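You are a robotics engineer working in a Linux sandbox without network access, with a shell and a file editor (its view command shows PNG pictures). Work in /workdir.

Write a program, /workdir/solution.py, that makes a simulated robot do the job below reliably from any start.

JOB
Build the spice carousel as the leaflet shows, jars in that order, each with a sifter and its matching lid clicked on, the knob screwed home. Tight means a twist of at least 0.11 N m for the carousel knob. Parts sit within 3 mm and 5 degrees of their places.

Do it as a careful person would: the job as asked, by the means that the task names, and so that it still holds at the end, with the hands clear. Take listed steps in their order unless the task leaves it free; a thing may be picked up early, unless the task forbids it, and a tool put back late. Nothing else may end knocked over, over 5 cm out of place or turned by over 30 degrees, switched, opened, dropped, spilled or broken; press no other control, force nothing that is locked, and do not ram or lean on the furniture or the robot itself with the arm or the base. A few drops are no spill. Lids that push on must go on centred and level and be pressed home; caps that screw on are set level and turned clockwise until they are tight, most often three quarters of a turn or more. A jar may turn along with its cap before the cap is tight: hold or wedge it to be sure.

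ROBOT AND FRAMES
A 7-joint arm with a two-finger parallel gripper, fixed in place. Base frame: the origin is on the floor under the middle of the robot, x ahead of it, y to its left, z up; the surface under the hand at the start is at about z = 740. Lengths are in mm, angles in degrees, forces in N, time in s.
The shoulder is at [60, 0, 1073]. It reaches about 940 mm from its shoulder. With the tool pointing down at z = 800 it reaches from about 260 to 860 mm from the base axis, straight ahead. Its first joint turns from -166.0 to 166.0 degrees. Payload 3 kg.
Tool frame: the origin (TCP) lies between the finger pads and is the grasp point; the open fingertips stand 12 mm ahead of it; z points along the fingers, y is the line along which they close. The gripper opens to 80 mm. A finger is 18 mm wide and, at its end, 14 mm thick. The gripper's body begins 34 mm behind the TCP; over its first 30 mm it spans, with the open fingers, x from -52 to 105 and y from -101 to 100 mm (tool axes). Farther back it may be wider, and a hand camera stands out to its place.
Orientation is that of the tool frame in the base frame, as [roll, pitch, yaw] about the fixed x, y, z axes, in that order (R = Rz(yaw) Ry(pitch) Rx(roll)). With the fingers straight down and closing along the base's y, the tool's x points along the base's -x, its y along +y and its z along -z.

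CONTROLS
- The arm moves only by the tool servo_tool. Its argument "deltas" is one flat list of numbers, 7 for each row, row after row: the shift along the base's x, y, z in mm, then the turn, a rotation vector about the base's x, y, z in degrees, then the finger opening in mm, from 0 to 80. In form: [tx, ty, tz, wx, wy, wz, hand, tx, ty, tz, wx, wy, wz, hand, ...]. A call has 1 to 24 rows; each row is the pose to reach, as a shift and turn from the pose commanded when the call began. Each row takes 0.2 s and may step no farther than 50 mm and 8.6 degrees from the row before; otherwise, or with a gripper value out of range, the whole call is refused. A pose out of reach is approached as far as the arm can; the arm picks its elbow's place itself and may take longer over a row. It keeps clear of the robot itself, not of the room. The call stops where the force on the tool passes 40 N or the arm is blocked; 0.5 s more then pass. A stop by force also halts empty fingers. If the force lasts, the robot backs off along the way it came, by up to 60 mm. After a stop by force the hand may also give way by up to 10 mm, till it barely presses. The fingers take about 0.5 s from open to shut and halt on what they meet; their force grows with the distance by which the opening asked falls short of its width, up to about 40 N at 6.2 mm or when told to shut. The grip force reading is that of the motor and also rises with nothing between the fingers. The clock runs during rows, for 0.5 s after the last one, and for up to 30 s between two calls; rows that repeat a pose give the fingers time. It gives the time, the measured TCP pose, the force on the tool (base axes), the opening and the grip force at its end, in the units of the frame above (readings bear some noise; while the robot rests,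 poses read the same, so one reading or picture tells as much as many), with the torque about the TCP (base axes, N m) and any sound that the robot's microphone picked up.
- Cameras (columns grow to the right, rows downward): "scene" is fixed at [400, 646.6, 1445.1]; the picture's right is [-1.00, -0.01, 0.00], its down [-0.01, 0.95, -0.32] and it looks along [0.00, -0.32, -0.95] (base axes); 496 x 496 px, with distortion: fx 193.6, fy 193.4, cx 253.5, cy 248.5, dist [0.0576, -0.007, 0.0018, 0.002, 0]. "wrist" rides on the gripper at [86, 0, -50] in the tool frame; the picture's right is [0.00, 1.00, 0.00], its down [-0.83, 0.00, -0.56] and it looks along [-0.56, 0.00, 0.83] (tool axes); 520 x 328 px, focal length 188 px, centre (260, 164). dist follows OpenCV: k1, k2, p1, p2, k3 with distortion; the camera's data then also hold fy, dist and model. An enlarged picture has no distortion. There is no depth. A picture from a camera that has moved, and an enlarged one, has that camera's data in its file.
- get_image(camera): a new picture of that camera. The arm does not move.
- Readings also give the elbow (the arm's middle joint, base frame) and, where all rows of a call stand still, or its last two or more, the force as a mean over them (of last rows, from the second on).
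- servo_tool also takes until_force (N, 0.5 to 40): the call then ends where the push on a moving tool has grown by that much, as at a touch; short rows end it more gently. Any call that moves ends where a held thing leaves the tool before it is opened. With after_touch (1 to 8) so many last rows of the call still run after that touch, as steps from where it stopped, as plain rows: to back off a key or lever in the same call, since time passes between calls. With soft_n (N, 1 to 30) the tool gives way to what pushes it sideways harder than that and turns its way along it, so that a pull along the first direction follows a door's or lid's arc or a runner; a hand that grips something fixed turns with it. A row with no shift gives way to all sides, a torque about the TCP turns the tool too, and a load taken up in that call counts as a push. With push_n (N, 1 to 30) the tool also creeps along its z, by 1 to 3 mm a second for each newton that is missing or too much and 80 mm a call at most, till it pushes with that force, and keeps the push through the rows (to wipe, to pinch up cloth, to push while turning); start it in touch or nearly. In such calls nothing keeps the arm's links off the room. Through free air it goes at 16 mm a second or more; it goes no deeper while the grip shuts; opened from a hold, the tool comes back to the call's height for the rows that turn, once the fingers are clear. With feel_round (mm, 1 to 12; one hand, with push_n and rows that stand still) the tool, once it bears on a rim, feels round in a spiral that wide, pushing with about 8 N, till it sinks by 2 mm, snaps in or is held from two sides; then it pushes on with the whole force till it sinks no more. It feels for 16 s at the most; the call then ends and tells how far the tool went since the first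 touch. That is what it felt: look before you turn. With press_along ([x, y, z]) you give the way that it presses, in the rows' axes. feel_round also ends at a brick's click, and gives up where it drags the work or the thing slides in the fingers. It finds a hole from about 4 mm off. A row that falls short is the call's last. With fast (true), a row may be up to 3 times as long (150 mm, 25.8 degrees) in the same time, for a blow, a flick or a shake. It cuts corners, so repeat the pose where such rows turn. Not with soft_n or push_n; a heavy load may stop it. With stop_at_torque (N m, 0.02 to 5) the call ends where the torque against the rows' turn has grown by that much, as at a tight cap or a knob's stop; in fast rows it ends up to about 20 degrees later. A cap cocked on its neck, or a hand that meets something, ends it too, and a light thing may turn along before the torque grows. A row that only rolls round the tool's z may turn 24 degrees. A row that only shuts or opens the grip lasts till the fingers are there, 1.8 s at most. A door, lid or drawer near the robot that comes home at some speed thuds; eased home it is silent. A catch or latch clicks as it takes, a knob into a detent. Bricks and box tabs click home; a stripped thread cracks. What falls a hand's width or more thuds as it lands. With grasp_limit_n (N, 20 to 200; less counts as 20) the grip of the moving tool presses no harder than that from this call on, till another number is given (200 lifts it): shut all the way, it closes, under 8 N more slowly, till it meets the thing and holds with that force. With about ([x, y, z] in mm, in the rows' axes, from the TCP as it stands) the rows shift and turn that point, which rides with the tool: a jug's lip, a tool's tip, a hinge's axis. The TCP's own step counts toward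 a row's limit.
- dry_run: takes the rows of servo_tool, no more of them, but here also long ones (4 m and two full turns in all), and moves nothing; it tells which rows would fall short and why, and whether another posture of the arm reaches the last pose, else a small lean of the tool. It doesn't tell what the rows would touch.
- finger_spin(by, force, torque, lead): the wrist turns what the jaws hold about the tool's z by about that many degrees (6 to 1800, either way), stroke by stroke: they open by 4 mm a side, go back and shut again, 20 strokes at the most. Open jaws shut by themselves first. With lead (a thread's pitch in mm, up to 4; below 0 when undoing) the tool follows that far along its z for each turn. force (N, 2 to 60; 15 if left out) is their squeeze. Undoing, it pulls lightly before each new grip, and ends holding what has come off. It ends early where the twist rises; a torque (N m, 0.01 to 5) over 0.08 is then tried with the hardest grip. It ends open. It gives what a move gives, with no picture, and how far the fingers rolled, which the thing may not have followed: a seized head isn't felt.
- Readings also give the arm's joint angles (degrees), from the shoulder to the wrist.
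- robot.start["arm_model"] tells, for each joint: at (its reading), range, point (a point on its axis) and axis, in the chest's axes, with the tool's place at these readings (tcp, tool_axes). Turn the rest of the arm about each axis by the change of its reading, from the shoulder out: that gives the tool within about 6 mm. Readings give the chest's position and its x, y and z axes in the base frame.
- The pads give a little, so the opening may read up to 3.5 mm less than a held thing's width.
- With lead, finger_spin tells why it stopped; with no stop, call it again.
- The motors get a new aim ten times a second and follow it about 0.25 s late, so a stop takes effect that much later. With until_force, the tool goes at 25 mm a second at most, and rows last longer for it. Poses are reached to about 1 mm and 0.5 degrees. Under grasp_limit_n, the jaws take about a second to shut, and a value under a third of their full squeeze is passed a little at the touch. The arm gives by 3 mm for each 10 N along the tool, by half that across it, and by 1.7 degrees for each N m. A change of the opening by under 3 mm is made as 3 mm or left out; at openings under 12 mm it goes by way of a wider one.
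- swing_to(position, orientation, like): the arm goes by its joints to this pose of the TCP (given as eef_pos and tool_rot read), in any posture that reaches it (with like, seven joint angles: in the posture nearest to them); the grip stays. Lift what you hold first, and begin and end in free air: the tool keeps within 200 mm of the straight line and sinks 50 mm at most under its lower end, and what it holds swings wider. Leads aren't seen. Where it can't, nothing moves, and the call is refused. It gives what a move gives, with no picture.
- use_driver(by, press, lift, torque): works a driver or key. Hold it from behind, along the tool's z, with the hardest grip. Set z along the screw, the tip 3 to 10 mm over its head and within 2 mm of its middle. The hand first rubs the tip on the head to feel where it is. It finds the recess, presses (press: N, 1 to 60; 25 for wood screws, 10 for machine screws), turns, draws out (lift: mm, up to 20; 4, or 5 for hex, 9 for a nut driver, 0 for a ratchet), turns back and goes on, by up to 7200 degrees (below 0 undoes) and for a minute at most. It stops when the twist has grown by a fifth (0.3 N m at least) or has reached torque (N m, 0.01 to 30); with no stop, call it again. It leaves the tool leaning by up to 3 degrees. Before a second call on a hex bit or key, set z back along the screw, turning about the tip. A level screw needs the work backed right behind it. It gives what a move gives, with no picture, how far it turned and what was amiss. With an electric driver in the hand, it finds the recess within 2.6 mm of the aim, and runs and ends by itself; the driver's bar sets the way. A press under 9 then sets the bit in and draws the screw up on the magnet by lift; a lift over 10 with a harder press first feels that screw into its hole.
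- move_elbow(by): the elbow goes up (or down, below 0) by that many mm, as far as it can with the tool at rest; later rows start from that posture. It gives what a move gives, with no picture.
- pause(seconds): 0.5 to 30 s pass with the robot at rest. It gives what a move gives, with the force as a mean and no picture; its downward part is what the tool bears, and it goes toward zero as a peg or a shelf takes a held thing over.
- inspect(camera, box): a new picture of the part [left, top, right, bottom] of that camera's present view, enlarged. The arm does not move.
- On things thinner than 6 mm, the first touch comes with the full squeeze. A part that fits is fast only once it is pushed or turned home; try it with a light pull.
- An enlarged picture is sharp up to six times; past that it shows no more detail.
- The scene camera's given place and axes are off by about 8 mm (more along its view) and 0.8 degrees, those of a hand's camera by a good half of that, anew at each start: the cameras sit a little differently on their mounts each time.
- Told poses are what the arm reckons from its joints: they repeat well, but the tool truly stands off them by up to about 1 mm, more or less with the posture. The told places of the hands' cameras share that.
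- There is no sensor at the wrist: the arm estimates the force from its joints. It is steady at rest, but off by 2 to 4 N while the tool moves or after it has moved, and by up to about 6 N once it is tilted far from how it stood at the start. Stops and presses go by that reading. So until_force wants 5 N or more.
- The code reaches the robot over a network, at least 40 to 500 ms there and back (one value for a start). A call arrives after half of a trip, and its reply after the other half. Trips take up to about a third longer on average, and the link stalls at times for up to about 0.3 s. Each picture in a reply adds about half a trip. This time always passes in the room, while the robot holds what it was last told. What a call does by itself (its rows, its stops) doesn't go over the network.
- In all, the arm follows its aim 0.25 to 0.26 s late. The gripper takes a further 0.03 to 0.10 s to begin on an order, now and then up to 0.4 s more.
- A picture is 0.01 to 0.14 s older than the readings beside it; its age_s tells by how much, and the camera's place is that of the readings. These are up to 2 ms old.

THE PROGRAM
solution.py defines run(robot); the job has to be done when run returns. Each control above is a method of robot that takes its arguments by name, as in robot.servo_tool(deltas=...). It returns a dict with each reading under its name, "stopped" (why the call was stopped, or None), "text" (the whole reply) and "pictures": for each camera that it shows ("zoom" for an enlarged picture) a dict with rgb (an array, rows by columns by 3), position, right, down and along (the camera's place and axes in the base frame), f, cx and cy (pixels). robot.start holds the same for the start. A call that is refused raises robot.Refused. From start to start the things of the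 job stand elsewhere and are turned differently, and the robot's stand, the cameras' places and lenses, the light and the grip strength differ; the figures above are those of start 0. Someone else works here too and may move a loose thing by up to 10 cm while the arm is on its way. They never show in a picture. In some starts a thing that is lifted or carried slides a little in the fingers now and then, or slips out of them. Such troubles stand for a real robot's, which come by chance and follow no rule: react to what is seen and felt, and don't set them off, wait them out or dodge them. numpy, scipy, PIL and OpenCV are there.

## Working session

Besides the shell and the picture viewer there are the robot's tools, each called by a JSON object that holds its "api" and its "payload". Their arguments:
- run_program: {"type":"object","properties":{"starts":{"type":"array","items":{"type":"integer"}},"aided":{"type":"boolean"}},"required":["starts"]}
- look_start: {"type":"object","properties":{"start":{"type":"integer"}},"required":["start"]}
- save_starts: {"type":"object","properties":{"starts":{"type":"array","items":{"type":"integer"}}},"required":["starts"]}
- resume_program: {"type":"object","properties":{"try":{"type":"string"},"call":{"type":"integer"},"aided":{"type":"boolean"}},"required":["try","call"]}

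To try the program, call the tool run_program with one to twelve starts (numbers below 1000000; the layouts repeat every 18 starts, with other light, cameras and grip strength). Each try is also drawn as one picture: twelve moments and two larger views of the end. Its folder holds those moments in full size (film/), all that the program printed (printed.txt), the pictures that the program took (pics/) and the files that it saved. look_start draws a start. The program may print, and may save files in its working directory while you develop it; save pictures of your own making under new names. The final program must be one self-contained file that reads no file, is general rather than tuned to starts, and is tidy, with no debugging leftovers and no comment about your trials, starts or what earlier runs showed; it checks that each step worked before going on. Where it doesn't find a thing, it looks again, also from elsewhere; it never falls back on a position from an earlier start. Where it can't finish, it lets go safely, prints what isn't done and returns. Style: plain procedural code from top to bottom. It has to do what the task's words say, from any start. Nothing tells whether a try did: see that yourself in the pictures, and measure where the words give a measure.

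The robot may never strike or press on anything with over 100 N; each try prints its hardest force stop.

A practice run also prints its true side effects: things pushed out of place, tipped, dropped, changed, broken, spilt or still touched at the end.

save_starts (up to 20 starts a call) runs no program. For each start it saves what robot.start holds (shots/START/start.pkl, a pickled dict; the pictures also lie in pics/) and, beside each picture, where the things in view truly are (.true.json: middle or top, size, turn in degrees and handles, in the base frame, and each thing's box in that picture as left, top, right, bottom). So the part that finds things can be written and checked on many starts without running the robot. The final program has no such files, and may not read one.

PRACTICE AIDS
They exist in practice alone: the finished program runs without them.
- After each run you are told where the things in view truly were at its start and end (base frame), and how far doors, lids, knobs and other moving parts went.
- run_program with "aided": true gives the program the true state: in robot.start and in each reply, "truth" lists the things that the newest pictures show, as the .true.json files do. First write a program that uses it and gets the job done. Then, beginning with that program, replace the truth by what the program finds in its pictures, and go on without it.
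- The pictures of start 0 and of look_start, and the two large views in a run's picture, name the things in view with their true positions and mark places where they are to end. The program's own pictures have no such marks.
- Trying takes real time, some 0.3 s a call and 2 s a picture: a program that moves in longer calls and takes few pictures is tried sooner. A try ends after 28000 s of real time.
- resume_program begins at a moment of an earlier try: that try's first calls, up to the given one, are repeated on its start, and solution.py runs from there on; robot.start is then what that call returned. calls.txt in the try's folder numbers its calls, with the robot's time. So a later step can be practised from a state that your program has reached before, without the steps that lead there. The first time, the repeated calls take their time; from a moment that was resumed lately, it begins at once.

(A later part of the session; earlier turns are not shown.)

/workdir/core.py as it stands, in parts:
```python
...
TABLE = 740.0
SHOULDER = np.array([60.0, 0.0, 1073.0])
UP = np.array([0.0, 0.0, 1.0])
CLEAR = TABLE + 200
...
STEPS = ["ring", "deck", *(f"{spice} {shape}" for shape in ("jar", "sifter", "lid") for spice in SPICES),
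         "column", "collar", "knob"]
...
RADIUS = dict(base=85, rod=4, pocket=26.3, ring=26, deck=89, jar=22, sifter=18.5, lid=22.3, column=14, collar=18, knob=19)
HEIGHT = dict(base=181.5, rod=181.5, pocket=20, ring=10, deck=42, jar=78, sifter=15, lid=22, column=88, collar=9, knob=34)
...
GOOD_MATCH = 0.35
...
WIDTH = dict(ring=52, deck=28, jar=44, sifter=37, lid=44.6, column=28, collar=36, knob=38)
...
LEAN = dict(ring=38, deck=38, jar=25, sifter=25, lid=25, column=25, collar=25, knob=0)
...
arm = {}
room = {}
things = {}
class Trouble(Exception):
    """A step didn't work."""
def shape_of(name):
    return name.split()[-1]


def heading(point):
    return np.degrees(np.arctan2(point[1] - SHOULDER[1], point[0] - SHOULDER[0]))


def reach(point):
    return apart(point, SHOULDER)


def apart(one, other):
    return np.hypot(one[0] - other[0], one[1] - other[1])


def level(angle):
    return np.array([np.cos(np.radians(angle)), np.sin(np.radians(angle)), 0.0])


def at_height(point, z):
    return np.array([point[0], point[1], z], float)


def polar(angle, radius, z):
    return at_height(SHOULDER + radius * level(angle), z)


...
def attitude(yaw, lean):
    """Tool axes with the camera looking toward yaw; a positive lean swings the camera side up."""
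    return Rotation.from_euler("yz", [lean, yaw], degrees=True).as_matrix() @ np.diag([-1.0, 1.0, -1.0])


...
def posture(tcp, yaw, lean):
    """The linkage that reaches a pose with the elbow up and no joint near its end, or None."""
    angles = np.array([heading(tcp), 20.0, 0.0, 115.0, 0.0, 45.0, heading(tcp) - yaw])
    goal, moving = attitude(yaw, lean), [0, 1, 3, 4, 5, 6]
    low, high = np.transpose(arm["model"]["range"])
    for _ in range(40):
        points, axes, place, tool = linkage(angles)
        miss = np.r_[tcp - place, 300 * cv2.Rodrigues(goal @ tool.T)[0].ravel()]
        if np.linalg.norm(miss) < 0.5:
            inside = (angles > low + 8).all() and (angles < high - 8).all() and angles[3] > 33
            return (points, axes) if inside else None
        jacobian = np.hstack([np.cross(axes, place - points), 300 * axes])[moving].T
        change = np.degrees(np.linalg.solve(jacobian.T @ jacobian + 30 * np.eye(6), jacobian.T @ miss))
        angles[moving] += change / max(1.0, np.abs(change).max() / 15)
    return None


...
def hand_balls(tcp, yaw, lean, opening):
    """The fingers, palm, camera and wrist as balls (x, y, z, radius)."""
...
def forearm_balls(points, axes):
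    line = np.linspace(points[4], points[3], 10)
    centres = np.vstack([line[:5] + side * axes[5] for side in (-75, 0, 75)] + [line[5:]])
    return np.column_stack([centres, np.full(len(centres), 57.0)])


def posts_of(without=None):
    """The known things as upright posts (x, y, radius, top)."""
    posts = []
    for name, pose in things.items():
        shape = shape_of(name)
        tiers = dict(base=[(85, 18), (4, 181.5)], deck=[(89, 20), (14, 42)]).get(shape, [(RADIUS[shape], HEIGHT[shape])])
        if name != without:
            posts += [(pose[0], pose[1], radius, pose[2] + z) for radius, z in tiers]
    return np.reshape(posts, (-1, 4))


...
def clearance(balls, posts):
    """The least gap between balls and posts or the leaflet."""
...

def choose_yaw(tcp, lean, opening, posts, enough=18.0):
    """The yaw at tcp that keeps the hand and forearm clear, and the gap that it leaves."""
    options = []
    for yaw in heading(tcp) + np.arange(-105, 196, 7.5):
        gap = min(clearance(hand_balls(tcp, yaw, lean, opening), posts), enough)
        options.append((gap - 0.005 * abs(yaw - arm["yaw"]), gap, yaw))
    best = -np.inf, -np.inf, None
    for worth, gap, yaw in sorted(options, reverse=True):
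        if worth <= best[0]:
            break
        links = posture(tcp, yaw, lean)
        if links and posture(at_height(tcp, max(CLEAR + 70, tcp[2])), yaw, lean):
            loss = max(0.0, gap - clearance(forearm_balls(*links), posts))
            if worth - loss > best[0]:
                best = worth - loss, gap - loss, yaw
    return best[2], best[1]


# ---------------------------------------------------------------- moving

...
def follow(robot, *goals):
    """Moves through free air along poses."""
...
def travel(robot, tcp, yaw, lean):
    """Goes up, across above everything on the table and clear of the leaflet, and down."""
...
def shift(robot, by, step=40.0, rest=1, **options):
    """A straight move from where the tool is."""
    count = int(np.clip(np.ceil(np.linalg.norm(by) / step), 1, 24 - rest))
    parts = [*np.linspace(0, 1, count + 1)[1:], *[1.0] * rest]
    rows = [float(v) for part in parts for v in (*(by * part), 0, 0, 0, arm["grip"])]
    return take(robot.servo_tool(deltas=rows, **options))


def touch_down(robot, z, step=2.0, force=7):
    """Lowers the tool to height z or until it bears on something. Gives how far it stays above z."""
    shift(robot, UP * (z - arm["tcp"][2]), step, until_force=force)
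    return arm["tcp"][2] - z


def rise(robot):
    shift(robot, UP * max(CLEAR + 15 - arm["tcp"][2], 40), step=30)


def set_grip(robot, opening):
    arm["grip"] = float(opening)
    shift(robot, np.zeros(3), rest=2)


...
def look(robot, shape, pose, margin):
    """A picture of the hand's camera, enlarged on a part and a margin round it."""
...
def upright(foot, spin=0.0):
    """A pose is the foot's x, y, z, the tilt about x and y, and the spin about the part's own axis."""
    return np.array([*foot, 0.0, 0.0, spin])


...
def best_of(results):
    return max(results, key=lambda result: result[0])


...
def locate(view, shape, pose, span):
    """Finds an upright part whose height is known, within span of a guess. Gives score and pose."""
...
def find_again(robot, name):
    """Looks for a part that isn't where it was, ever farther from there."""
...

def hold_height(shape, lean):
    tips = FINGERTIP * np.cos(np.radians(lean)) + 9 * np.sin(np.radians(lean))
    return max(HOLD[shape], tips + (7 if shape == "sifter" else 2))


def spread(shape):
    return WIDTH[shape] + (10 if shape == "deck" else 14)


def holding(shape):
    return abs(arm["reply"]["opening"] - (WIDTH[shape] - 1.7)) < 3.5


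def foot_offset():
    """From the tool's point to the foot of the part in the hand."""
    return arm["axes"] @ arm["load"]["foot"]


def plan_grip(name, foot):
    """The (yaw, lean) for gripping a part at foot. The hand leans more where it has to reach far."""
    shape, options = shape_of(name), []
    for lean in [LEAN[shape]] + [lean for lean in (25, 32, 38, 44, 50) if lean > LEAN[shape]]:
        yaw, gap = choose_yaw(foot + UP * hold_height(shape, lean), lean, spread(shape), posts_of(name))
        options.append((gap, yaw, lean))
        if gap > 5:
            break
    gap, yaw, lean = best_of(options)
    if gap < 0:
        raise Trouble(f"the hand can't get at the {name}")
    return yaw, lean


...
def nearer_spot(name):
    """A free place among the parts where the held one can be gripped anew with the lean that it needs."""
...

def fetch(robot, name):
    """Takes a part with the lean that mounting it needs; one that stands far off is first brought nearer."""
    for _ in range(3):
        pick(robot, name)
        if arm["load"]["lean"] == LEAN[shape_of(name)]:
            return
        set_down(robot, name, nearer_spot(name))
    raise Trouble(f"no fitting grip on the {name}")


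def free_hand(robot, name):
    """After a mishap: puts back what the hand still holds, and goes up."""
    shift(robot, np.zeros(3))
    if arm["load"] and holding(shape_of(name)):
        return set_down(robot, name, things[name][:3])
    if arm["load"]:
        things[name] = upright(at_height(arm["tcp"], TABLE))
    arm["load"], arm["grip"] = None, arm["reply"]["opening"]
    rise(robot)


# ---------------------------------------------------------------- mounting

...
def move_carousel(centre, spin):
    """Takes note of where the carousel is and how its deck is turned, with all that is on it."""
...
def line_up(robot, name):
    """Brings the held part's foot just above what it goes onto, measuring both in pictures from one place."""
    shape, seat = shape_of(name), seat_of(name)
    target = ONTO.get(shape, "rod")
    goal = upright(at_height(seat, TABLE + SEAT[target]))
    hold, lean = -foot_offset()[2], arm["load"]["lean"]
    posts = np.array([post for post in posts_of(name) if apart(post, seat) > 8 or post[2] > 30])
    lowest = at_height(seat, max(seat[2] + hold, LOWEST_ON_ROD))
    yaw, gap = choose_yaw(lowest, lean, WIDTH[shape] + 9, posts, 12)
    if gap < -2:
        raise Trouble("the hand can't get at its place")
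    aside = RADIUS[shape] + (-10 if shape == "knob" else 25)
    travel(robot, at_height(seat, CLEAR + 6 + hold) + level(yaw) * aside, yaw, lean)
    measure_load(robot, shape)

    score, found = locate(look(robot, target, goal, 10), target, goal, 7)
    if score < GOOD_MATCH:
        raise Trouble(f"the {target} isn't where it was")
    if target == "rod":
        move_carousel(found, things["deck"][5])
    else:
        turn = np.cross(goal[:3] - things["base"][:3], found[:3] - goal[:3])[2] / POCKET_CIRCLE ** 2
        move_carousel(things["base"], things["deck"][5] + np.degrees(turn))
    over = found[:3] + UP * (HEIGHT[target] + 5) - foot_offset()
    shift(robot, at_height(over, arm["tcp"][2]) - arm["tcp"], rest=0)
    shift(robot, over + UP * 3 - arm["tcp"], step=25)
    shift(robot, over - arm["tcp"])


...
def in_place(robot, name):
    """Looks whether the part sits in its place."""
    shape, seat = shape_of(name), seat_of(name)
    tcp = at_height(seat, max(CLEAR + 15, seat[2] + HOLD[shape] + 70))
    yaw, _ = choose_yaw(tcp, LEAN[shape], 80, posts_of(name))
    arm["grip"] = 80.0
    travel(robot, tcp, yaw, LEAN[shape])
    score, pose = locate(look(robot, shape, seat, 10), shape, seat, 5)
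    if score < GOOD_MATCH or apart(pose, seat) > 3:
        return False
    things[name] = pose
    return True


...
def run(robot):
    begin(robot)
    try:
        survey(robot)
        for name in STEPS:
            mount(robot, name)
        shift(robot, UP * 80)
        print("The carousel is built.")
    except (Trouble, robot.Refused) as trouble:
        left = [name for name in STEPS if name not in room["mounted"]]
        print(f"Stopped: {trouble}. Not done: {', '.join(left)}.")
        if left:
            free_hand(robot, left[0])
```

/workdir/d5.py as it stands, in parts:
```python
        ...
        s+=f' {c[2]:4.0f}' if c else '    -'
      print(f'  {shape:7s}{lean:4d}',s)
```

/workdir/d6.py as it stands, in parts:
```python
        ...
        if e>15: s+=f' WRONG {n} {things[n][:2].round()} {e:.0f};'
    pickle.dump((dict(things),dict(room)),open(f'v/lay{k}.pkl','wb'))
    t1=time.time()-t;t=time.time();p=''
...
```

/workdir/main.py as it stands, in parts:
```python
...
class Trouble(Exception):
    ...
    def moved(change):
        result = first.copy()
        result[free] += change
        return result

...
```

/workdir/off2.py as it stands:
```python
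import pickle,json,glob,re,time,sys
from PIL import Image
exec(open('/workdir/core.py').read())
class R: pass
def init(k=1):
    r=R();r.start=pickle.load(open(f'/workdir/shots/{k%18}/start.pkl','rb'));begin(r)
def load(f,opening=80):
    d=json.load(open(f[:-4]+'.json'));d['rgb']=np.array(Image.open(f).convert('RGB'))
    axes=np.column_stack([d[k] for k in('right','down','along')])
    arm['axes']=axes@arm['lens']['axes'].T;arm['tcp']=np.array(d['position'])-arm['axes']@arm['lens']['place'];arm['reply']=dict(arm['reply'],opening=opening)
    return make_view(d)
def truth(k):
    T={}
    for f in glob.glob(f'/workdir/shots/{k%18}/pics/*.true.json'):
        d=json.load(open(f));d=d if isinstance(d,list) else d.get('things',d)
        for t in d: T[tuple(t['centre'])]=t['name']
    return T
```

```bash
cd /workdir && cat > d9.py <<'EOF'
exec(open('off2.py').read())
for k,r,sh in ((3,862,'sifter'),(14,742,'lid'),(15,760,'sifter'),(4,751,'sifter'),(8,774,'sifter'),(9,901,'jar')):
    init(k);T,Rm=pickle.load(open(f'v/lay{k}.pkl','rb'));things.update(T);room.update(Rm)
    name=min([n for n in T if n.endswith(sh)],key=lambda n:abs(reach(T[n])-r))
    for n in STEPS[:STEPS.index(name)]:
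        room['mounted'].append(n)
    move_carousel(things['base'],0)
    p=T[name];h=heading(p);F=np.array([level(h),level(h+90)])[:,:2]
    foot,axes=room['leaflet'];loc=axes@(p[:3]-foot)
    print(k,name,'leaflet across %.0f dist %.0f facing %.0f'%(loc[0],loc[2]/.866,np.degrees(np.arctan2(axes[1][1],axes[1][0]))-h),[(n,(F@(q-p)[:2]).round().tolist()) for n,q in things.items() if 0<apart(q,p)<200 and n not in room['mounted']])
    for lean in (-25,-12,0,12,25,38,50):
        s=''
        for t in range(-105,196,15):
            tcp=p[:3]+UP*hold_height(sh,abs(lean));g=clearance(hand_balls(tcp,h+t,lean,spread(sh)),posts_of(name))
            l=posture(tcp,h+t,lean);u=posture(at_height(tcp,CLEAR+70),h+t,lean)
            f=clearance(forearm_balls(*l),posts_of(name)) if l else 99
            s+=f"{min(g,f,99):4.0f}{'x' if not l else 'u' if not u else 'f' if f<g else ' '}"
        print(f'{lean:4d}',s)
print('    ',''.join(f'{t:4d} ' for t in range(-105,196,15)))
EOF
python3 d9.py
```

```text
3 pepper sifter leaflet across -307 dist -50 facing 8 []
 -25  -47x -49x -28x -27x -24x -13x -15  -11  -10   13x  33x  53x  61x  64x  64x  49x  26x   8x  -4x -10x -20x
 -12  -39x -39x -25x  -2x -10x -19x -13x -11x -11x   4x  23x  44x  48x  49x  49x  41x  19x   2x  -9x -11x -18x
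   0  -26x -25x -15x   5x   4x -10x -11x -12x -12x  -5x  14x  35x  37x  38x  38x  23x   4x -10x -11x -12x -12x
  12   -7x  -7x  -5x  15x  19x   2x  -9x -11x -18x -12x   8x  20x  18x  19x  17x   3x -10x -19x -13x -11x -11x
  25   15x  16x  14x  26x  26x   8x  -4x -10x -20x -27x -14x -25x -21x -13x -14x -27x -24x -13x -15  -11  -10x
  38   37x  39x  37x  42x  34x  14x  -1x  -9x -22x -39x -43x -58x -49x -39x -43x -35x -35x -12  -17  -12   -2x
  50   61x  63x  60x  60x  40x  19x   3x  -8x -23x -47x -65x -83x -74x -53x -66x -39x -42  -18  -18  -13    4x
14 turmeric lid leaflet across -32 dist 72 facing 1 [('base', [-141.0, 13.0]), ('column', [9.0, -154.0])]
 -25  -21x -20x -14  -22f -38f -37f -31  -32f -44f -49f -31f -14  -17  -10  -16  -14u -18x -36x -46x -48x -47x
 -12  -15x -13  -10  -14  -21f -28f -32f -33f -31f -25f -20  -17  -21  -19  -11   -8    0  -14  -23  -24  -24 
   0  -16  -17  -13   -3    4  -10  -25  -19  -14  -12   -6  -15  -16  -17  -13   -3    4    4   -3   -3   -3 
  12  -21  -19  -11   -8    0  -10  -16  -21    1    6    2   -7  -15  -13  -10  -14  -21f -28f -32f -33f -31f
  25  -17  -10  -16  -14u  -7x  -9x -13x -16x  -0x   6x  -5x -14u -21  -20  -14  -22f -38f -36f -25f -32f -18x
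  38  -21  -16  -21  -21x -21x -14x  -8x -13x -10x -12x -21x -21x -21  -17  -16  -22  -41f -38  -41  -48f -30x
  50  -25  -23  -25x -33x -35x -35x -49x -54x -50x -38x -35x -34x -26x -25  -25  -45  -34f -43  -42  -45x -54x
15 garlic sifter leaflet across 1 dist 54 facing 4 [('base', [-176.0, -4.0])]
 -25  -29x -26x -17  -16  -11f -30f -41f -51f -37f -29f -13f -14  -12  -22  -28  -28x -27x -46x -58x -61x -61x
 -12  -24x -23  -17  -13   -3   -3f  -8  -19   -7f  -3f   2f -12  -16  -19  -24  -23  -15u -25u -35x -38x -38x
   0  -21  -21  -21  -19  -10    4   -7  -11   -4   14   -3  -14  -21  -21  -21  -19  -10   -8  -16  -18  -18 
  12  -16  -19  -24  -23  -15u  -2u   2x   1x   4x   7u  -9u -19  -24  -23  -17  -13   -3   -3f  -6f  -8f  -7f
  25  -12  -22  -28  -28x -22x -11x   3x   4x   4x  -4x -16x -25x -29  -26  -17  -16  -11f -30f -41f -51f   4x
  38  -12  -25  -33x -34x -35x -29x -20x -25x -24x -23x -32x -35x -34x -30  -20  -17f -24f -35f -33f -40f -23x
  50  -20  -30  -37x -45x -49x -48x -60x -67x -65x -54x -47x -48x -41x -35  -24  -27f -33f -39  -42  -54x -39x
4 turmeric sifter leaflet across -184 dist 113 facing -6 [('base', [-119.0, 103.0]), ('pepper lid', [38.0, -163.0]), ('column', [-91.0, -23.0]), ('knob', [36.0, 173.0])]
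 -25  -15x -13x -44f -27  -27  -27  -27   -6  -29f -11  -18  -17   -2   -4   -5    8x  30x   6x -10x -10x  -6x
 -12  -12x -24f -30f -33f -30f -27f -25f -22f -17f -12  -12  -17    1   -7   -2   -1   21   20u  13u  13u  11u
   0  -10   -8   -5   -7  -17  -14   -2   -5  -12   -6  -18  -13  -10   -8   -5   -7    1f   1f   1f   1f   1f
  12    1   -7   -2   -1  -17  -14u  -2u   1u   1u   1u -17  -20  -13f -24f -30f -33f -30f -27f -25f -22f -17f
  25   -2   -4   -5    8x   1x   3x   5x  21x  14x   5x  -9x -16x -16f -37f -44f -21f -11  -10   -9f  -5f -14x
  38   -6   -8   -3x  16x  19x  28x  27x  26x  17x   2x -11x -18x -14x -19f -30f -20  -32  -32  -26  -25f -14x
  50   -8   -7    3x   3x   4x   3x -15x -16x  -8x   2x -14x -20x -24x -39  -42f -45  -46  -52  -32  -23x -25x
8 garlic sifter leaflet across -128 dist 64 facing 14 [('paprika lid', [-98.0, -68.0]), ('column', [-70.0, 134.0])]
 -25  -19x -20  -15  -31f -44f -41f -40f -37f  -1f  -1   -1   14    3   -6  -16x -20x -18x -15x -35x -51x -52x
 -12  -13x -16  -12   -8   -1   -3f  -1f   5f  14f  25   25    9   -3   -8  -13  -16u -12x  -7x -21x -29x -29x
   0   -9  -13  -11  -12   -7    3   19   30f  30f  30f  16    1   -9  -13  -11  -12   -7    3   -3   -9   -9 
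  12   -3   -8  -13  -16u -12x  -3x  12x  25x  27x  25x  10x  -5u -13  -16  -12   -8   -1   -3f  -1f   5f  14 
  25    3   -6  -16x -20x -18x  -9x   2x  12x  14x  12x   0x -11x -19x -20  -15  -31f -44f -41f -40f -37f  32x
  38    7   -9  -20x -25x -25x -25x -17x -14x -17x -13x -18x -25x -25x -25  -19  -52f -29f -26f -13f -48f  22x
  50    4  -13x -24x -30x -38x -39x -42x -55x -59x -53x -40x -40x -38x -30x -27f -46f -31f -19  -10  -54f  -6x
9 sage jar leaflet across -363 dist -44 facing 19 [('pepper sifter', [-184.0, 35.0]), ('turmeric jar', [-85.0, 2.0])]
 -25   17x   6x   3x   3x   7x  10x  -8x  -8x  -7x  14x   5x   3x   3x  12x  18x  22x  30x  40x  49x  50x  46x
 -12   14x  11x   8x  10x  16x  14x   9x   9x   9x  17x  14x  10x   8x  12x  15x  21x  31x  42x  45x  46x  44x
   0   11x  12x  11x  15x  25x  30x  30x  30x  30x  31x  22x  15x  11x  12x  11x  15x  25x  32x  31x  32x  31x
  12    8x  12x  15x  21x  31x  42x  46x  46x  46x  36x  29x  20x  14x  11x   8x  10x  16x  19x  18x  18x  18x
  25    3x  12x  18x  22x  30x  40x  49x  50x  46x  33x  27x  21x  17x  10x   3x   3x   7x   4x   3x   3x   3x
  38   -4x   8x  18x  21x  29x  40x  48x  53x  46x  30x  14x   9x  -7x  -7x  -5x  -5x   3x   2x -11x  -8x -10x
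  50   -2x   7x  18x  21x  29x  39x  48x  55x  47x  26x   4x -12x -33x -41x  -7x -14x  -3x   2x -10x  -8  -10x
     -105  -90  -75  -60  -45  -30  -15    0   15   30   45   60   75   90  105  120  135  150  165  180  195 
```

```bash
cd /workdir && python3 - <<'EOF'
s=open('core.py').read()
s=s.replace("(angles > low + 8).all() and (angles < high - 8).all()","(angles > low + 5).all() and (angles < high - 5).all()")
a=s.index('def choose_yaw(');b=s.index('# ---------------------------------------------------------------- moving')
s=s[:a]+'''def choose_yaw(point, lean, opening, posts, aside=0.0, enough=18.0):
    """The yaw that keeps hand and forearm clear at a point, or aside of it along the jaws. Gives gap and yaw."""
    options = []
    for yaw in heading(point) + np.arange(-105, 203, 7.5):
        tcp = point + aside * level(yaw + 90)
        gap = min(clearance(hand_balls(tcp, yaw, lean, opening), posts), enough)
        options.append((gap - 0.005 * abs(yaw - arm["yaw"]), gap, yaw, tcp))
    best = -10.0, -np.inf, None
    for worth, gap, yaw, tcp in sorted(options, key=lambda option: -option[0]):
        if worth <= best[0]:
            break
        links = posture(tcp, yaw, lean)
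        if links and posture(at_height(tcp, max(CLEAR + 70, tcp[2])), yaw, lean):
            loss = max(0.0, gap - clearance(forearm_balls(*links), posts))
            if worth - loss > best[0]:
                best = worth - loss, gap - loss, yaw
    return best[1:]


'''+s[b:]
a=s.index('def hold_height(');b=s.index('def spread(')
s=s[:a]+s[a:b].replace("np.sin(np.radians(lean))","np.sin(np.radians(abs(lean)))")+s[b:]
a=s.index('def plan_grip(');b=s.index('def fetch(')
s=s[:a]+'''def plan_grip(name):
    """How to get at a part: (yaw, lean, opening, from its foot to the tool's point).

    Where room or reach are short the hand leans otherwise, stops a little short of the part, or
    stands aside of a low one, which the closing jaws then slide to their middle.
    """
    shape, foot, posts, options = shape_of(name), things[name][:3], posts_of(name), []
    leans = [LEAN[shape]] + [lean for lean in (25, 32, 38, 44, 50, 12, -12, -25) if lean != LEAN[shape]]
    sides = [(0, aside) for aside in (-13, 13) if HEIGHT[shape] < 40 and WIDTH[shape] < 46]
    for short, aside in [(0, 0), (5, 0)] + sides:
        for lean in leans + [0] * (shape not in ("jar", "knob")):
            opening = 80.0 if aside else spread(shape)
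            offset = UP * hold_height(shape, lean) - short * level(heading(foot))
            gap, yaw = choose_yaw(foot + offset, lean, opening, posts, aside)
            if gap > 0:
                options.append((gap, yaw, lean, opening, offset + aside * level(yaw + 90)))
            if gap > 6:
                return options[-1][1:]
    if not options:
        raise Trouble(f"the hand can't get at the {name}")
    return best_of(options)[1:]


def pick(robot, name):
    """Finds a part, also where it has been moved, grips it and lifts it."""
    shape = shape_of(name)
    for _ in range(6):
        known = things[name]
        yaw, lean, opening, offset = plan_grip(name)
        arm["grip"] = 80.0
        travel(robot, known[:3] + offset + UP * (150 if shape == "deck" else 85), yaw, lean)
        score, seen = locate(look(robot, shape, known, 22), shape, known, 20)
        if score < GOOD_MATCH:
            find_again(robot, name)
            continue
        things[name] = seen
        if apart(seen, known) > 5:
            continue

        arm["grip"] = opening
        follow(robot, (seen[:3] + offset + UP * max(12, HEIGHT[shape] + 24 - offset[2]), yaw, lean))
        score, close = locate(look(robot, shape, seen, 8), shape, seen, 6)
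        if score > GOOD_MATCH and apart(close, seen) < 3:
            grasp = close[:3] + offset
            shift(robot, grasp - arm["tcp"], step=4, until_force=9)
            if arm["tcp"][2] < grasp[2] + 2:
                set_grip(robot, 0)
                load = dict(foot=(close[:3] - arm["tcp"]) @ arm["axes"] * (1, 0, 1), spin=close[5] - yaw, lean=lean)
                if holding(shape):
                    shift(robot, UP * 20, step=10)
                if holding(shape):
                    arm["load"] = load
                    return
                set_grip(robot, opening)
        rise(robot)
    raise Trouble(f"no grip on the {name}")


def let_go(robot, shape):
    set_grip(robot, WIDTH[shape] + 9)
    if arm["reply"]["opening"] < WIDTH[shape] + 4:
        raise Trouble("the fingers don't open")
    arm["load"] = None
    rise(robot)


def set_down(robot, name):
    """Sets the held part on a free place of the table, where it can be gripped with the lean that mounting needs."""
    shape, posts, origin = shape_of(name), posts_of(name), at_height(things[name], TABLE)
    lean, hold = arm["load"]["lean"], -foot_offset()[2]
    spots = [polar(heading(origin) + turn, radius, TABLE) for turn in range(-60, 61, 3) for radius in range(480, 741, 20)]
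    spots = [origin] + [spot for spot in spots if cv2.pointPolygonTest(room["table"], (spot[0], spot[1]), False) > 0]
    gaps = [clearance(np.array([[*spot, RADIUS[shape]]]), posts) for spot in spots]
    ranked = sorted(zip(gaps, spots), key=lambda pair: 0.05 * apart(pair[1], origin) - min(pair[0], 55))
    for spot in [spot for gap, spot in ranked if gap > 3][:40]:
        gap, yaw = choose_yaw(spot + UP * hold, lean, spread(shape), posts)
        if gap > 7 and choose_yaw(spot + UP * hold_height(shape, LEAN[shape]), LEAN[shape], spread(shape), posts)[0] > 9:
            travel(robot, spot + UP * (hold + 20), yaw, lean)
            touch_down(robot, TABLE + hold - 1)
            things[name] = upright(at_height(arm["tcp"] + foot_offset(), TABLE), arm["load"]["spin"] + yaw)
            return let_go(robot, shape)
    raise Trouble(f"no room to set the {name} down")


'''+s[b:]
s=s.replace("        set_down(robot, name, nearer_spot(name))","        set_down(robot, name)").replace("return set_down(robot, name, things[name][:3])","return set_down(robot, name)")
s=s.replace('"""Takes a part with the lean that mounting it needs; one that stands far off is first brought nearer."""','"""Takes a part with the lean that mounting it needs; one that is hard to get at is first moved."""')
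s=s.replace('"""After a mishap: puts back what the hand still holds, and goes up."""','"""After a mishap: sets down what the hand still holds, and goes up."""')
s=s.replace("    yaw, gap = choose_yaw(lowest, lean, WIDTH[shape] + 9, posts, 12)","    gap, yaw = choose_yaw(lowest, lean, WIDTH[shape] + 9, posts, enough=12)")
s=s.replace("    yaw, _ = choose_yaw(tcp, LEAN[shape], 80, posts_of(name))","    yaw = choose_yaw(tcp, LEAN[shape], 80, posts_of(name))[1]")
open('core.py','w').write(s)
EOF
cat > d10.py <<'EOF'
exec(open('off2.py').read())
for k in map(int,sys.argv[1:]):
    init(k);T,Rm=pickle.load(open(f'v/lay{k}.pkl','rb'));things.update(T);room.update(Rm);p=''
    for n in STEPS:
        if n not in things or 'deck' not in things: continue
        t=time.time();sh=shape_of(n)
        try:
            yaw,lean,opening,offset=plan_grip(n)
            gap=clearance(hand_balls(things[n][:3]+offset,yaw,lean,opening),posts_of(n))
            if lean!=LEAN[sh] or gap<8 or np.hypot(*offset[:2])>1: p+=f' [{n} r{reach(things[n]):.0f} lean{lean} turn{yaw-heading(things[n]):.0f} gap{gap:.0f} off{np.hypot(*offset[:2]):.0f} {time.time()-t:.0f}s]'
        except Trouble as e: p+=f' !!{e} r{reach(things[n]):.0f}'
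        room['mounted'].append(n);move_carousel(things['base'],0)
    print(k,p,flush=True)
EOF
export OMP_NUM_THREADS=1; (python3 d10.py 0 1 2 3 4 5 6 7 8 > v/o1.txt 2>&1 &  python3 d10.py 9 10 11 12 13 14 15 16 17 > v/o2.txt 2>&1; wait); cat v/o1.txt v/o2.txt
```

```text
0  [turmeric jar r879 lean32 turn158 gap24 off0 0s]
1  [paprika jar r894 lean38 turn172 gap53 off0 1s] [garlic sifter r727 lean12 turn30 gap13 off0 0s]
2  [sage sifter r875 lean32 turn165 gap77 off0 0s]
3  [pepper sifter r862 lean-25 turn30 gap16 off5 2s]
4  [sage jar r884 lean32 turn165 gap24 off0 0s] [turmeric jar r779 lean12 turn195 gap16 off0 1s] [turmeric sifter r751 lean-12 turn135 gap21 off0 1s] [knob r806 lean-12 turn-30 gap10 off0 4s]
5 
6 
7  [garlic jar r903 lean44 turn188 gap40 off5 3s] [pepper lid r873 lean32 turn165 gap177 off0 0s]
8  [garlic sifter r774 lean38 turn-105 gap7 off0 0s]
9  !!the hand can't get at the sage jar r901
10  [pepper sifter r882 lean38 turn165 gap90 off0 1s]
11 
12  [pepper sifter r874 lean32 turn165 gap60 off0 0s] [knob r796 lean25 turn-98 gap178 off0 0s]
13  [pepper sifter r871 lean32 turn158 gap99 off0 0s]
14  [turmeric lid r742 lean12 turn38 gap8 off0 0s] [knob r884 lean38 turn172 gap85 off0 1s]
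15  [garlic sifter r760 lean0 turn30 gap14 off0 0s] [knob r830 lean25 turn150 gap12 off0 0s]
16 
17  [knob r810 lean25 turn-105 gap44 off0 0s]
```

```bash
cd /workdir && python3 - <<'EOF'
s=open('core.py').read()
s=s.replace('''def posts_of(without=None):''','''def posts_of(*without):''').replace("        if name != without:","        if name not in without:")
s=s.replace('''def plan_grip(name):
    """How to get at a part: (yaw, lean, opening, from its foot to the tool's point).
''','''def plan_grip(name, posts):
    """How to get at a part: (yaw, lean, opening, from its foot to the tool's point), or None.
''').replace('''    shape, foot, posts, options = shape_of(name), things[name][:3], posts_of(name), []
''','''    shape, foot, options = shape_of(name), things[name][:3], []
''').replace('''    if not options:
        raise Trouble(f"the hand can't get at the {name}")
    return best_of(options)[1:]
''','''    return best_of(options)[1:] if options else None


def make_room(robot, name):
    """Moves the loose part away that bars the way to this one."""
    loose = [other for other in STEPS if other != name and other not in room["mounted"]]
    for other in sorted(loose, key=lambda other: apart(things[other], things[name]))[:3]:
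        if plan_grip(name, posts_of(name, other)) and plan_grip(other, posts_of(other)):
            pick(robot, other)
            return set_down(robot, away_from=things[name])
    raise Trouble(f"the hand can't get at the {name}")
''').replace('''        known = things[name]
        yaw, lean, opening, offset = plan_grip(name)
''','''        known, plan = things[name], plan_grip(name, posts_of(name))
        if not plan:
            make_room(robot, name)
            continue
        yaw, lean, opening, offset = plan
''').replace('''                load = dict(foot=(close[:3] - arm["tcp"]) @ arm["axes"] * (1, 0, 1), spin=close[5] - yaw, lean=lean)
''','''                foot = (close[:3] - arm["tcp"]) @ arm["axes"] * (1, 0, 1)
''').replace('''                    arm["load"] = load
''','''                    arm["load"] = dict(name=name, foot=foot, spin=close[5] - yaw, lean=lean)
''').replace('''def set_down(robot, name):''','''def set_down(robot, away_from=SHOULDER):''').replace('''    shape, posts, origin = shape_of(name), posts_of(name), at_height(things[name], TABLE)
    lean, hold = arm["load"]["lean"], -foot_offset()[2]
''','''    name, lean, hold = arm["load"]["name"], arm["load"]["lean"], -foot_offset()[2]
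    shape, posts, origin = shape_of(name), posts_of(name), at_height(things[name], TABLE)
''').replace("for gap, spot in ranked if gap > 3][:40]","for gap, spot in ranked if gap > 3 and apart(spot, away_from) > 260][:40]")
s=s.replace("        set_down(robot, name)\n","        set_down(robot)\n")
a=s.index('def free_hand(');b=s.index('# ---------------------------------------------------------------- mounting')
s=s[:a]+'''def free_hand(robot):
    """After a mishap: sets down what the hand still holds, and goes up."""
    shift(robot, np.zeros(3))
    if arm["load"]:
        name = arm["load"]["name"]
        if holding(shape_of(name)):
            return set_down(robot)
        things[name] = upright(at_height(arm["tcp"], TABLE))
    arm["load"], arm["grip"] = None, min(arm["reply"]["opening"], 80.0)
    rise(robot)


'''+s[b:]
s=s.replace("            free_hand(robot, name)\n","            free_hand(robot)\n").replace('''        if left:
            free_hand(robot, left[0])
''','''        free_hand(robot)
''')
open('core.py','w').write(s)
EOF
cat > devlog.py <<'EOF'


# ---- development logging (not part of the final program)
import traceback, time as _time
_log = open('log.txt', 'w')
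def L(*a):
    print(f"{arm.get('reply',{}).get('time',0):6.1f} c{_calls[0]:<4d}", *a, file=_log, flush=True)
_calls = [0]; _pics = [0]
def _r(x, n=1): return np.round(np.asarray(x, float), n).tolist()
_take = take
def take(reply):
    _take(reply)
    extra = [l[:110] for l in reply['text'].split('\n') if l.startswith(('stopped', 'heard', 'felt', 'fingers rolled', 'the '))]
    if extra: L('   !', _r(arm['tcp']), 'F', reply['wrist_force'], 'open', reply['opening'], extra)
    return reply
class _Robot:
    def __init__(s, r): s._r = r
    def __getattr__(s, k):
        v = getattr(s._r, k)
        if k in ('start', 'Refused'): return v
        def f(**kw):
            _calls[0] += 1
            out = v(**kw)
            if k == 'move_elbow': L('   elbow', arm['reply']['joint angles'], '->', out['joint angles'], _r(np.array(out['eef_pos']) - arm['tcp']))
            return out
        return f
def _wrap(name, before=None, after=None):
    g = globals()[name]
    def f(*a, **k):
        if before: before(*a, **k)
        out = g(*a, **k)
        if after: after(out, *a, **k)
        return out
    globals()[name] = f
_quiet = [False]
_wrap('search', lambda *a: _quiet.__setitem__(0, True), lambda o, v, n: (_quiet.__setitem__(0, False), L('search', len(v), {m: _r(things[m][:2], 0) if m in things else None for m in n})))
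_wrap('locate', None, lambda o, v, sh, p, span: _quiet[0] or L('   see', sh, span, 'score %.2f' % o[0], 'd', _r((o[1] - p)[[0, 1, 5]], 2)))
_wrap('refine', None, lambda o, v, sh, p, sl, *w: w and L('   held', sh, 'score %.2f' % o[0], 'd', _r((o[1][:3] - arm['tcp'] - foot_offset()) @ attitude(arm['yaw'], 0) * (-1, 1, -1), 2), 'tilt', _r(np.r_[o[1][3:5], 0] @ attitude(arm['yaw'], 0))[:2]))
_wrap('calibrate', None, lambda o, r: L('calib', _r(arm['camera error'], 2)))
_wrap('find_leaflet', None, lambda o, r: L('leaflet', _r(o[0], 0), _r(o[1][1], 2)))
_wrap('plan_grip', None, lambda o, n, p: L('pick', n, _r(things[n][:3], 0), 'r%.0f' % reach(things[n]), o and ('turn %.0f lean %.0f' % (o[0] - heading(things[n]), o[1]), _r(o[3]))))
_wrap('touch_down', None, lambda o, r, z, *a, **k: L('   down left %.1f' % o, 'foot %.1f' % (arm['tcp'][2] + foot_offset()[2] - TABLE), 'F', arm['reply']['wrist_force'], 'open', arm['reply']['opening']))
_wrap('line_up', None, lambda o, r, n: L('   over turn %.0f lean %.1f' % (arm['yaw'] - heading(arm['tcp']), arm['lean']), 'F', arm['reply']['wrist_force'], 'open', arm['reply']['opening']))
_wrap('set_down', lambda *a, **k: L('set_down', arm['load']['name']))
_wrap('free_hand', lambda r: L('TROUBLE', traceback.format_exc().strip().split('\n')[-1], [l.split()[-1] for l in traceback.format_exc().split('\n') if l.startswith('  File') and not l.endswith(' f')], _r(arm['tcp']), arm['reply']['opening']))
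_wrap('in_place', None, lambda o, r, n: L('PLACED' if o else 'NOT PLACED', n))
_run = run
def run(robot):
    _run(_Robot(robot))
    L('END', len(room['mounted']), {n: _r(things[n][:2]) for n in ('base',) if n in things})
EOF
sed -i 's/plan_grip(n)/plan_grip(n,posts_of(n))/' d10.py; cat core.py devlog.py > solution.py; python3 -c "import solution" && rm -f log.txt
```

```text
(no output)
```

{"api": "run_program", "payload": {"starts": [36,39,40,43,45,50]}}

```text
start 36: the program ran to its end; ended at 871 s after 436 calls; force stops 0; side effects: none; picture: runs/040_start36/film.png
truly, at the start (base frame, mm): carousel base middle [500.0, 355.0, 831.0], turned 36.0 degrees; glide ring middle [307.0, 391.0, 745.0], turned -50.0 degrees; carousel deck middle [391.0, 589.0, 761.0], turned -43.0 degrees; carousel column middle [297.0, 768.0, 784.0], turned -13.0 degrees; brass carousel collar middle [562.0, 535.0, 744.0], turned -89.0 degrees; sage spice jar middle [844.0, 376.0, 779.0], turned -81.0 degrees; spice sifter middle [525.0, 162.0, 747.0], turned -35.0 degrees; paprika spice jar middle [595.0, 107.0, 779.0], turned 67.0 degrees; spice sifter middle [686.0, 184.0, 747.0], turned -45.0 degrees; turmeric spice jar middle [896.0, 270.0, 779.0], turned -179.0 degrees; spice sifter middle [685.0, 57.0, 747.0], turned 150.0 degrees; garlic spice jar middle [804.0, 217.0, 779.0], turned 73.0 degrees; spice sifter middle [757.0, -142.0, 747.0], turned -86.0 degrees; pepper spice jar middle [717.0, 356.0, 779.0], turned 141.0 degrees; spice sifter middle [915.0, 70.0, 747.0], turned -150.0 degrees; carousel knob middle [198.0, 757.0, 757.0], turned 74.0 degrees
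truly, at the end (base frame, mm): carousel base middle [500.0, 355.0, 831.0], turned 36.0 degrees; carousel deck middle [501.0, 354.0, 789.0], turned -48.0 degrees; carousel column middle [297.0, 768.0, 784.0], turned -13.0 degrees; brass carousel collar middle [562.0, 535.0, 744.0], turned -89.0 degrees; sage spice jar middle [558.0, 361.0, 815.0], turned 154.0 degrees; spice sifter middle [525.0, 162.0, 747.0], turned -35.0 degrees; paprika spice jar middle [512.0, 412.0, 815.0], turned 112.0 degrees; spice sifter middle [686.0, 184.0, 747.0], turned -45.0 degrees; turmeric spice jar middle [450.0, 384.0, 815.0], turned -167.0 degrees; spice sifter middle [685.0, 57.0, 747.0], turned 150.0 degrees; garlic spice jar middle [810.0, 142.0, 762.0], turned 7.0 degrees; spice sifter middle [757.0, -142.0, 747.0], turned -86.0 degrees; pepper spice jar middle [717.0, 356.0, 779.0], turned 141.0 degrees; spice sifter middle [915.0, 70.0, 747.0], turned -150.0 degrees; carousel knob middle [198.0, 757.0, 757.0], turned 74.0 degrees; green spice lid middle [658.0, 508.0, 751.0], turned 180.0 degrees
deck: the move ended early (out of reach)
garlic jar: the move ended early (stopped in row 4: the held thing left the tool; the commanded pose is now the measured one)
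garlic jar: not found: garlic jar
garlic jar: not found: garlic jar
garlic jar: not found: garlic jar
garlic jar: not found: garlic jar
Stopped: the garlic jar can't be mounted. Not done: garlic jar, pepper jar, sage sifter, paprika sifter, turmeric sifter, garlic sifter, pepper sifter, sage lid, paprika lid, turmeric lid, garlic lid, pepper lid, column, collar, knob.

start 39: the program ran to its end; ended at 1032 s after 510 calls; force stops 0; side effects: none; picture: runs/040_start39/film.png
truly, at the start (base frame, mm): carousel base middle [569.0, 139.0, 831.0], turned -135.0 degrees; glide ring middle [789.0, 451.0, 745.0], turned 93.0 degrees; carousel deck middle [549.0, 419.0, 761.0], turned -80.0 degrees; carousel column middle [725.0, 354.0, 784.0], turned 17.0 degrees; brass carousel collar middle [516.0, 651.0, 744.0], turned 126.0 degrees; sage spice jar middle [551.0, -289.0, 779.0], turned -82.0 degrees; spice sifter middle [912.0, -133.0, 747.0], turned -136.0 degrees; paprika spice jar middle [707.0, -113.0, 779.0], turned 82.0 degrees; spice sifter middle [773.0, -31.0, 747.0], turned 96.0 degrees; turmeric spice jar middle [756.0, -297.0, 779.0], turned 121.0 degrees; spice sifter middle [743.0, 154.0, 747.0], turned 140.0 degrees; garlic spice jar middle [658.0, -303.0, 779.0], turned -23.0 degrees; spice sifter middle [864.0, -226.0, 747.0], turned 111.0 degrees; pepper spice jar middle [742.0, 244.0, 779.0], turned -129.0 degrees; spice sifter middle [387.0, -326.0, 747.0], turned 75.0 degrees; carousel knob middle [441.0, 572.0, 757.0], turned 35.0 degrees
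truly, at the end (base frame, mm): carousel base middle [569.0, 139.0, 831.0], turned -135.0 degrees; carousel deck middle [570.0, 139.0, 789.0], turned -78.0 degrees; carousel column middle [569.0, 139.0, 854.0], turned 18.0 degrees; brass carousel collar middle [569.0, 139.0, 902.0], turned 123.0 degrees; sage spice jar middle [623.0, 116.0, 815.0], turned 166.0 degrees; paprika spice jar middle [610.0, 183.0, 815.0], turned 128.0 degrees; turmeric spice jar middle [542.0, 190.0, 815.0], turned -161.0 degrees; garlic spice jar middle [513.0, 127.0, 815.0], turned -13.0 degrees; pepper spice jar middle [563.0, 82.0, 815.0], turned 45.0 degrees; carousel knob middle [569.0, 139.0, 925.0], turned 33.0 degrees; green spice lid middle [623.0, 116.0, 855.0], turned -72.0 degrees; red spice lid middle [610.0, 183.0, 855.0], turned 22.0 degrees; yellow spice lid middle [542.0, 190.0, 855.0], turned -107.0 degrees; white spice lid middle [513.0, 127.0, 855.0], turned 143.0 degrees; black spice lid middle [563.0, 82.0, 855.0], turned -162.0 degrees
sage sifter: it sits badly in the fingers
paprika sifter: it sits badly in the fingers
The carousel is built.

start 40: the program ran to its end; ended at 350 s after 187 calls; force stops 0; side effects: none; picture: runs/040_start40/film.png
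truly, at the start (base frame, mm): carousel base middle [376.0, 557.0, 831.0], turned -43.0 degrees; glide ring middle [46.0, 738.0, 745.0], turned -141.0 degrees; carousel deck middle [246.0, 739.0, 761.0], turned -43.0 degrees; carousel column middle [492.0, 500.0, 784.0], turned 49.0 degrees; brass carousel collar middle [80.0, 554.0, 744.0], turned 63.0 degrees; sage spice jar middle [755.0, 547.0, 779.0], turned -148.0 degrees; spice sifter middle [173.0, 588.0, 747.0], turned 66.0 degrees; paprika spice jar middle [585.0, 257.0, 779.0], turned -148.0 degrees; spice sifter middle [569.0, 398.0, 747.0], turned -177.0 degrees; turmeric spice jar middle [492.0, 648.0, 779.0], turned -120.0 degrees; spice sifter middle [759.0, 379.0, 747.0], turned -178.0 degrees; garlic spice jar middle [858.0, 351.0, 779.0], turned -128.0 degrees; spice sifter middle [740.0, 219.0, 747.0], turned -179.0 degrees; pepper spice jar middle [714.0, 434.0, 779.0], turned -151.0 degrees; spice sifter middle [531.0, 585.0, 747.0], turned 114.0 degrees; carousel knob middle [419.0, 722.0, 757.0], turned 175.0 degrees
truly, at the end (base frame, mm): carousel base middle [376.0, 557.0, 831.0], turned -43.0 degrees; carousel deck middle [377.0, 557.0, 789.0], turned -45.0 degrees; carousel column middle [492.0, 500.0, 784.0], turned 49.0 degrees; brass carousel collar middle [80.0, 554.0, 744.0], turned 63.0 degrees; sage spice jar middle [590.0, 516.0, 779.0], turned 118.0 degrees; spice sifter middle [173.0, 588.0, 747.0], turned 66.0 degrees; paprika spice jar middle [585.0, 257.0, 779.0], turned -148.0 degrees; spice sifter middle [569.0, 398.0, 747.0], turned -177.0 degrees; turmeric spice jar middle [492.0, 648.0, 779.0], turned -120.0 degrees; spice sifter middle [740.0, 219.0, 747.0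], turned -179.0 degrees; pepper spice jar middle [714.0, 434.0, 779.0], turned -151.0 degrees; spice sifter middle [531.0, 585.0, 747.0], turned 114.0 degrees; carousel knob middle [419.0, 722.0, 757.0], turned 175.0 degrees; green spice lid middle [286.0, 453.0, 751.0], turned 16.0 degrees; red spice lid middle [613.0, 124.0, 751.0], turned -43.0 degrees; yellow spice lid middle [331.0, 376.0, 751.0], turned -79.0 degrees
sage jar: the move ended early (out of reach)
sage jar: the move ended early (out of reach)
sage jar: the move ended early (out of reach)
sage jar: the move ended early (out of reach)
sage jar: the move ended early (out of reach)
Stopped: the sage jar can't be mounted. Not done: sage jar, paprika jar, turmeric jar, garlic jar, pepper jar, sage sifter, paprika sifter, turmeric sifter, garlic sifter, pepper sifter, sage lid, paprika lid, turmeric lid, garlic lid, pepper lid, column, collar, knob.

start 43: the program ran to its end; ended at 368 s after 188 calls; force stops 0; side effects: none; picture: runs/040_start43/film.png
truly, at the start (base frame, mm): carousel base middle [737.0, -142.0, 831.0], turned 9.0 degrees; glide ring middle [530.0, 170.0, 745.0], turned -49.0 degrees; carousel deck middle [516.0, 8.0, 761.0], turned 2.0 degrees; carousel column middle [692.0, 42.0, 784.0], turned -144.0 degrees; brass carousel collar middle [811.0, 268.0, 744.0], turned -92.0 degrees; sage spice jar middle [653.0, -473.0, 779.0], turned -130.0 degrees; spice sifter middle [459.0, -269.0, 747.0], turned -149.0 degrees; paprika spice jar middle [788.0, -463.0, 779.0], turned 76.0 degrees; spice sifter middle [775.0, -372.0, 747.0], turned -180.0 degrees; turmeric spice jar middle [370.0, -177.0, 779.0], turned 170.0 degrees; spice sifter middle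 [554.0, -179.0, 747.0], turned 155.0 degrees; garlic spice jar middle [646.0, -687.0, 779.0], turned -4.0 degrees; spice sifter middle [672.0, -375.0, 747.0], turned 12.0 degrees; pepper spice jar middle [536.0, -511.0, 779.0], turned -50.0 degrees; spice sifter middle [579.0, -315.0, 747.0], turned -48.0 degrees; carousel knob middle [768.0, 14.0, 757.0], turned -61.0 degrees
truly, at the end (base frame, mm): carousel base middle [737.0, -142.0, 831.0], turned 9.0 degrees; carousel deck middle [738.0, -142.0, 789.0], turned 5.0 degrees; carousel column middle [692.0, 42.0, 784.0], turned -144.0 degrees; brass carousel collar middle [811.0, 268.0, 744.0], turned -92.0 degrees; sage spice jar middle [657.0, -470.0, 779.0], turned 79.0 degrees; spice sifter middle [459.0, -269.0, 747.0], turned -149.0 degrees; paprika spice jar middle [788.0, -463.0, 779.0], turned 76.0 degrees; spice sifter middle [775.0, -372.0, 747.0], turned -180.0 degrees; turmeric spice jar middle [370.0, -177.0, 779.0], turned 170.0 degrees; spice sifter middle [554.0, -179.0, 747.0], turned 155.0 degrees; garlic spice jar middle [646.0, -687.0, 779.0], turned -4.0 degrees; spice sifter middle [672.0, -375.0, 747.0], turned 12.0 degrees; pepper spice jar middle [536.0, -511.0, 779.0], turned -50.0 degrees; spice sifter middle [579.0, -315.0, 747.0], turned -48.0 degrees; carousel knob middle [768.0, 14.0, 757.0], turned -61.0 degrees; green spice lid middle [721.0, -287.0, 751.0], turned -95.0 degrees
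ring: the move ended early (out of reach)
sage jar: the move ended early (out of reach)
sage jar: the move ended early (out of reach)
sage jar: the move ended early (out of reach)
sage jar: the move ended early (out of reach)
sage jar: the move ended early (out of reach)
Stopped: the sage jar can't be mounted. Not done: sage jar, paprika jar, turmeric jar, garlic jar, pepper jar, sage sifter, paprika sifter, turmeric sifter, garlic sifter, pepper sifter, sage lid, paprika lid, turmeric lid, garlic lid, pepper lid, column, collar, knob.

start 45: the program ran to its end; ended at 417 s after 248 calls; force stops 0; side effects: none; picture: runs/040_start45/film.png
truly, at the start (base frame, mm): carousel base middle [622.0, 23.0, 831.0], turned 99.0 degrees; glide ring middle [413.0, 191.0, 745.0], turned -118.0 degrees; carousel deck middle [678.0, 313.0, 761.0], turned 20.0 degrees; carousel column middle [527.0, 219.0, 784.0], turned 159.0 degrees; brass carousel collar middle [504.0, 409.0, 744.0], turned -13.0 degrees; sage spice jar middle [903.0, -319.0, 779.0], turned 107.0 degrees; spice sifter middle [743.0, -221.0, 747.0], turned 71.0 degrees; paprika spice jar middle [740.0, -455.0, 779.0], turned -42.0 degrees; spice sifter middle [765.0, -32.0, 747.0], turned 16.0 degrees; turmeric spice jar middle [824.0, -287.0, 779.0], turned 70.0 degrees; spice sifter middle [450.0, -247.0, 747.0], turned 126.0 degrees; garlic spice jar middle [770.0, -101.0, 779.0], turned -67.0 degrees; spice sifter middle [591.0, -450.0, 747.0], turned 16.0 degrees; pepper spice jar middle [650.0, -122.0, 779.0], turned 70.0 degrees; spice sifter middle [406.0, -379.0, 747.0], turned 3.0 degrees; carousel knob middle [762.0, 61.0, 757.0], turned 121.0 degrees
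truly, at the end (base frame, mm): carousel base middle [617.0, 25.0, 831.0], turned 101.0 degrees; carousel deck middle [618.0, 25.0, 789.0], turned 6.0 degrees; carousel column middle [527.0, 219.0, 784.0], turned 159.0 degrees; brass carousel collar middle [504.0, 409.0, 744.0], turned -13.0 degrees; sage spice jar middle [903.0, -319.0, 779.0], turned 107.0 degrees; spice sifter middle [743.0, -221.0, 747.0], turned 71.0 degrees; paprika spice jar middle [740.0, -455.0, 779.0], turned -42.0 degrees; spice sifter middle [765.0, -32.0, 747.0], turned 16.0 degrees; turmeric spice jar middle [824.0, -287.0, 779.0], turned 70.0 degrees; spice sifter middle [450.0, -247.0, 747.0], turned 126.0 degrees; garlic spice jar middle [770.0, -101.0, 779.0], turned -67.0 degrees; spice sifter middle [591.0, -450.0, 747.0], turned 16.0 degrees; pepper spice jar middle [650.0, -122.0, 779.0], turned 70.0 degrees; spice sifter middle [406.0, -379.0, 747.0], turned 3.0 degrees; carousel knob middle [762.0, 61.0, 757.0], turned 121.0 degrees; green spice lid middle [445.0, 56.0, 751.0], turned -92.0 degrees
deck: it isn't in its place
deck: no grip on the deck
deck: no grip on the deck
deck: no grip on the deck
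deck: no grip on the deck
Stopped: the deck can't be mounted. Not done: deck, sage jar, paprika jar, turmeric jar, garlic jar, pepper jar, sage sifter, paprika sifter, turmeric sifter, garlic sifter, pepper sifter, sage lid, paprika lid, turmeric lid, garlic lid, pepper lid, column, collar, knob.

start 50: the program ran to its end; ended at 1056 s after 533 calls; force stops 0; side effects: none; picture: runs/040_start50/film.png
truly, at the start (base frame, mm): carousel base middle [661.0, -22.0, 831.0], turned 3.0 degrees; glide ring middle [760.0, 241.0, 745.0], turned 88.0 degrees; carousel deck middle [501.0, 245.0, 761.0], turned -25.0 degrees; carousel column middle [801.0, -197.0, 784.0], turned 152.0 degrees; brass carousel collar middle [668.0, 478.0, 744.0], turned -24.0 degrees; sage spice jar middle [530.0, -235.0, 779.0], turned 168.0 degrees; spice sifter middle [505.0, -60.0, 747.0], turned 93.0 degrees; paprika spice jar middle [586.0, -497.0, 779.0], turned -124.0 degrees; spice sifter middle [616.0, -248.0, 747.0], turned 102.0 degrees; turmeric spice jar middle [643.0, -174.0, 779.0], turned -171.0 degrees; spice sifter middle [503.0, -153.0, 747.0], turned 163.0 degrees; garlic spice jar middle [642.0, -394.0, 779.0], turned -170.0 degrees; spice sifter middle [471.0, -363.0, 747.0], turned 170.0 degrees; pepper spice jar middle [690.0, -558.0, 779.0], turned 82.0 degrees; spice sifter middle [733.0, -215.0, 747.0], turned 56.0 degrees; carousel knob middle [856.0, 386.0, 757.0], turned 60.0 degrees
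truly, at the end (base frame, mm): carousel base middle [659.0, -22.0, 831.0], turned 5.0 degrees; carousel deck middle [659.0, -22.0, 789.0], turned -22.0 degrees; carousel column middle [658.0, -22.0, 854.0], turned 152.0 degrees; brass carousel collar middle [658.0, -22.0, 902.0], turned -26.0 degrees; sage spice jar middle [708.0, 10.0, 815.0], turned -153.0 degrees; paprika spice jar middle [644.0, 34.0, 815.0], turned 2.0 degrees; turmeric spice jar middle [601.0, -18.0, 815.0], turned -167.0 degrees; garlic spice jar middle [637.0, -76.0, 815.0], turned 3.0 degrees; pepper spice jar middle [704.0, -59.0, 815.0], turned -71.0 degrees; carousel knob middle [659.0, -22.0, 925.0], turned 59.0 degrees; green spice lid middle [708.0, 10.0, 855.0], turned -153.0 degrees; red spice lid middle [644.0, 34.0, 855.0], turned -136.0 degrees; yellow spice lid middle [601.0, -18.0, 855.0], turned -102.0 degrees; white spice lid middle [637.0, -76.0, 855.0], turned -24.0 degrees; black spice lid middle [704.0, -59.0, 855.0], turned -90.0 degrees; spice carousel leaflet middle [955.0, -20.0, 873.0], turned -90.0 degrees
garlic sifter: the move ended early (stopped in row 4: the held thing left the tool; the commanded pose is now the measured one)
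knob: it sits badly in the fingers
The carousel is built.
```

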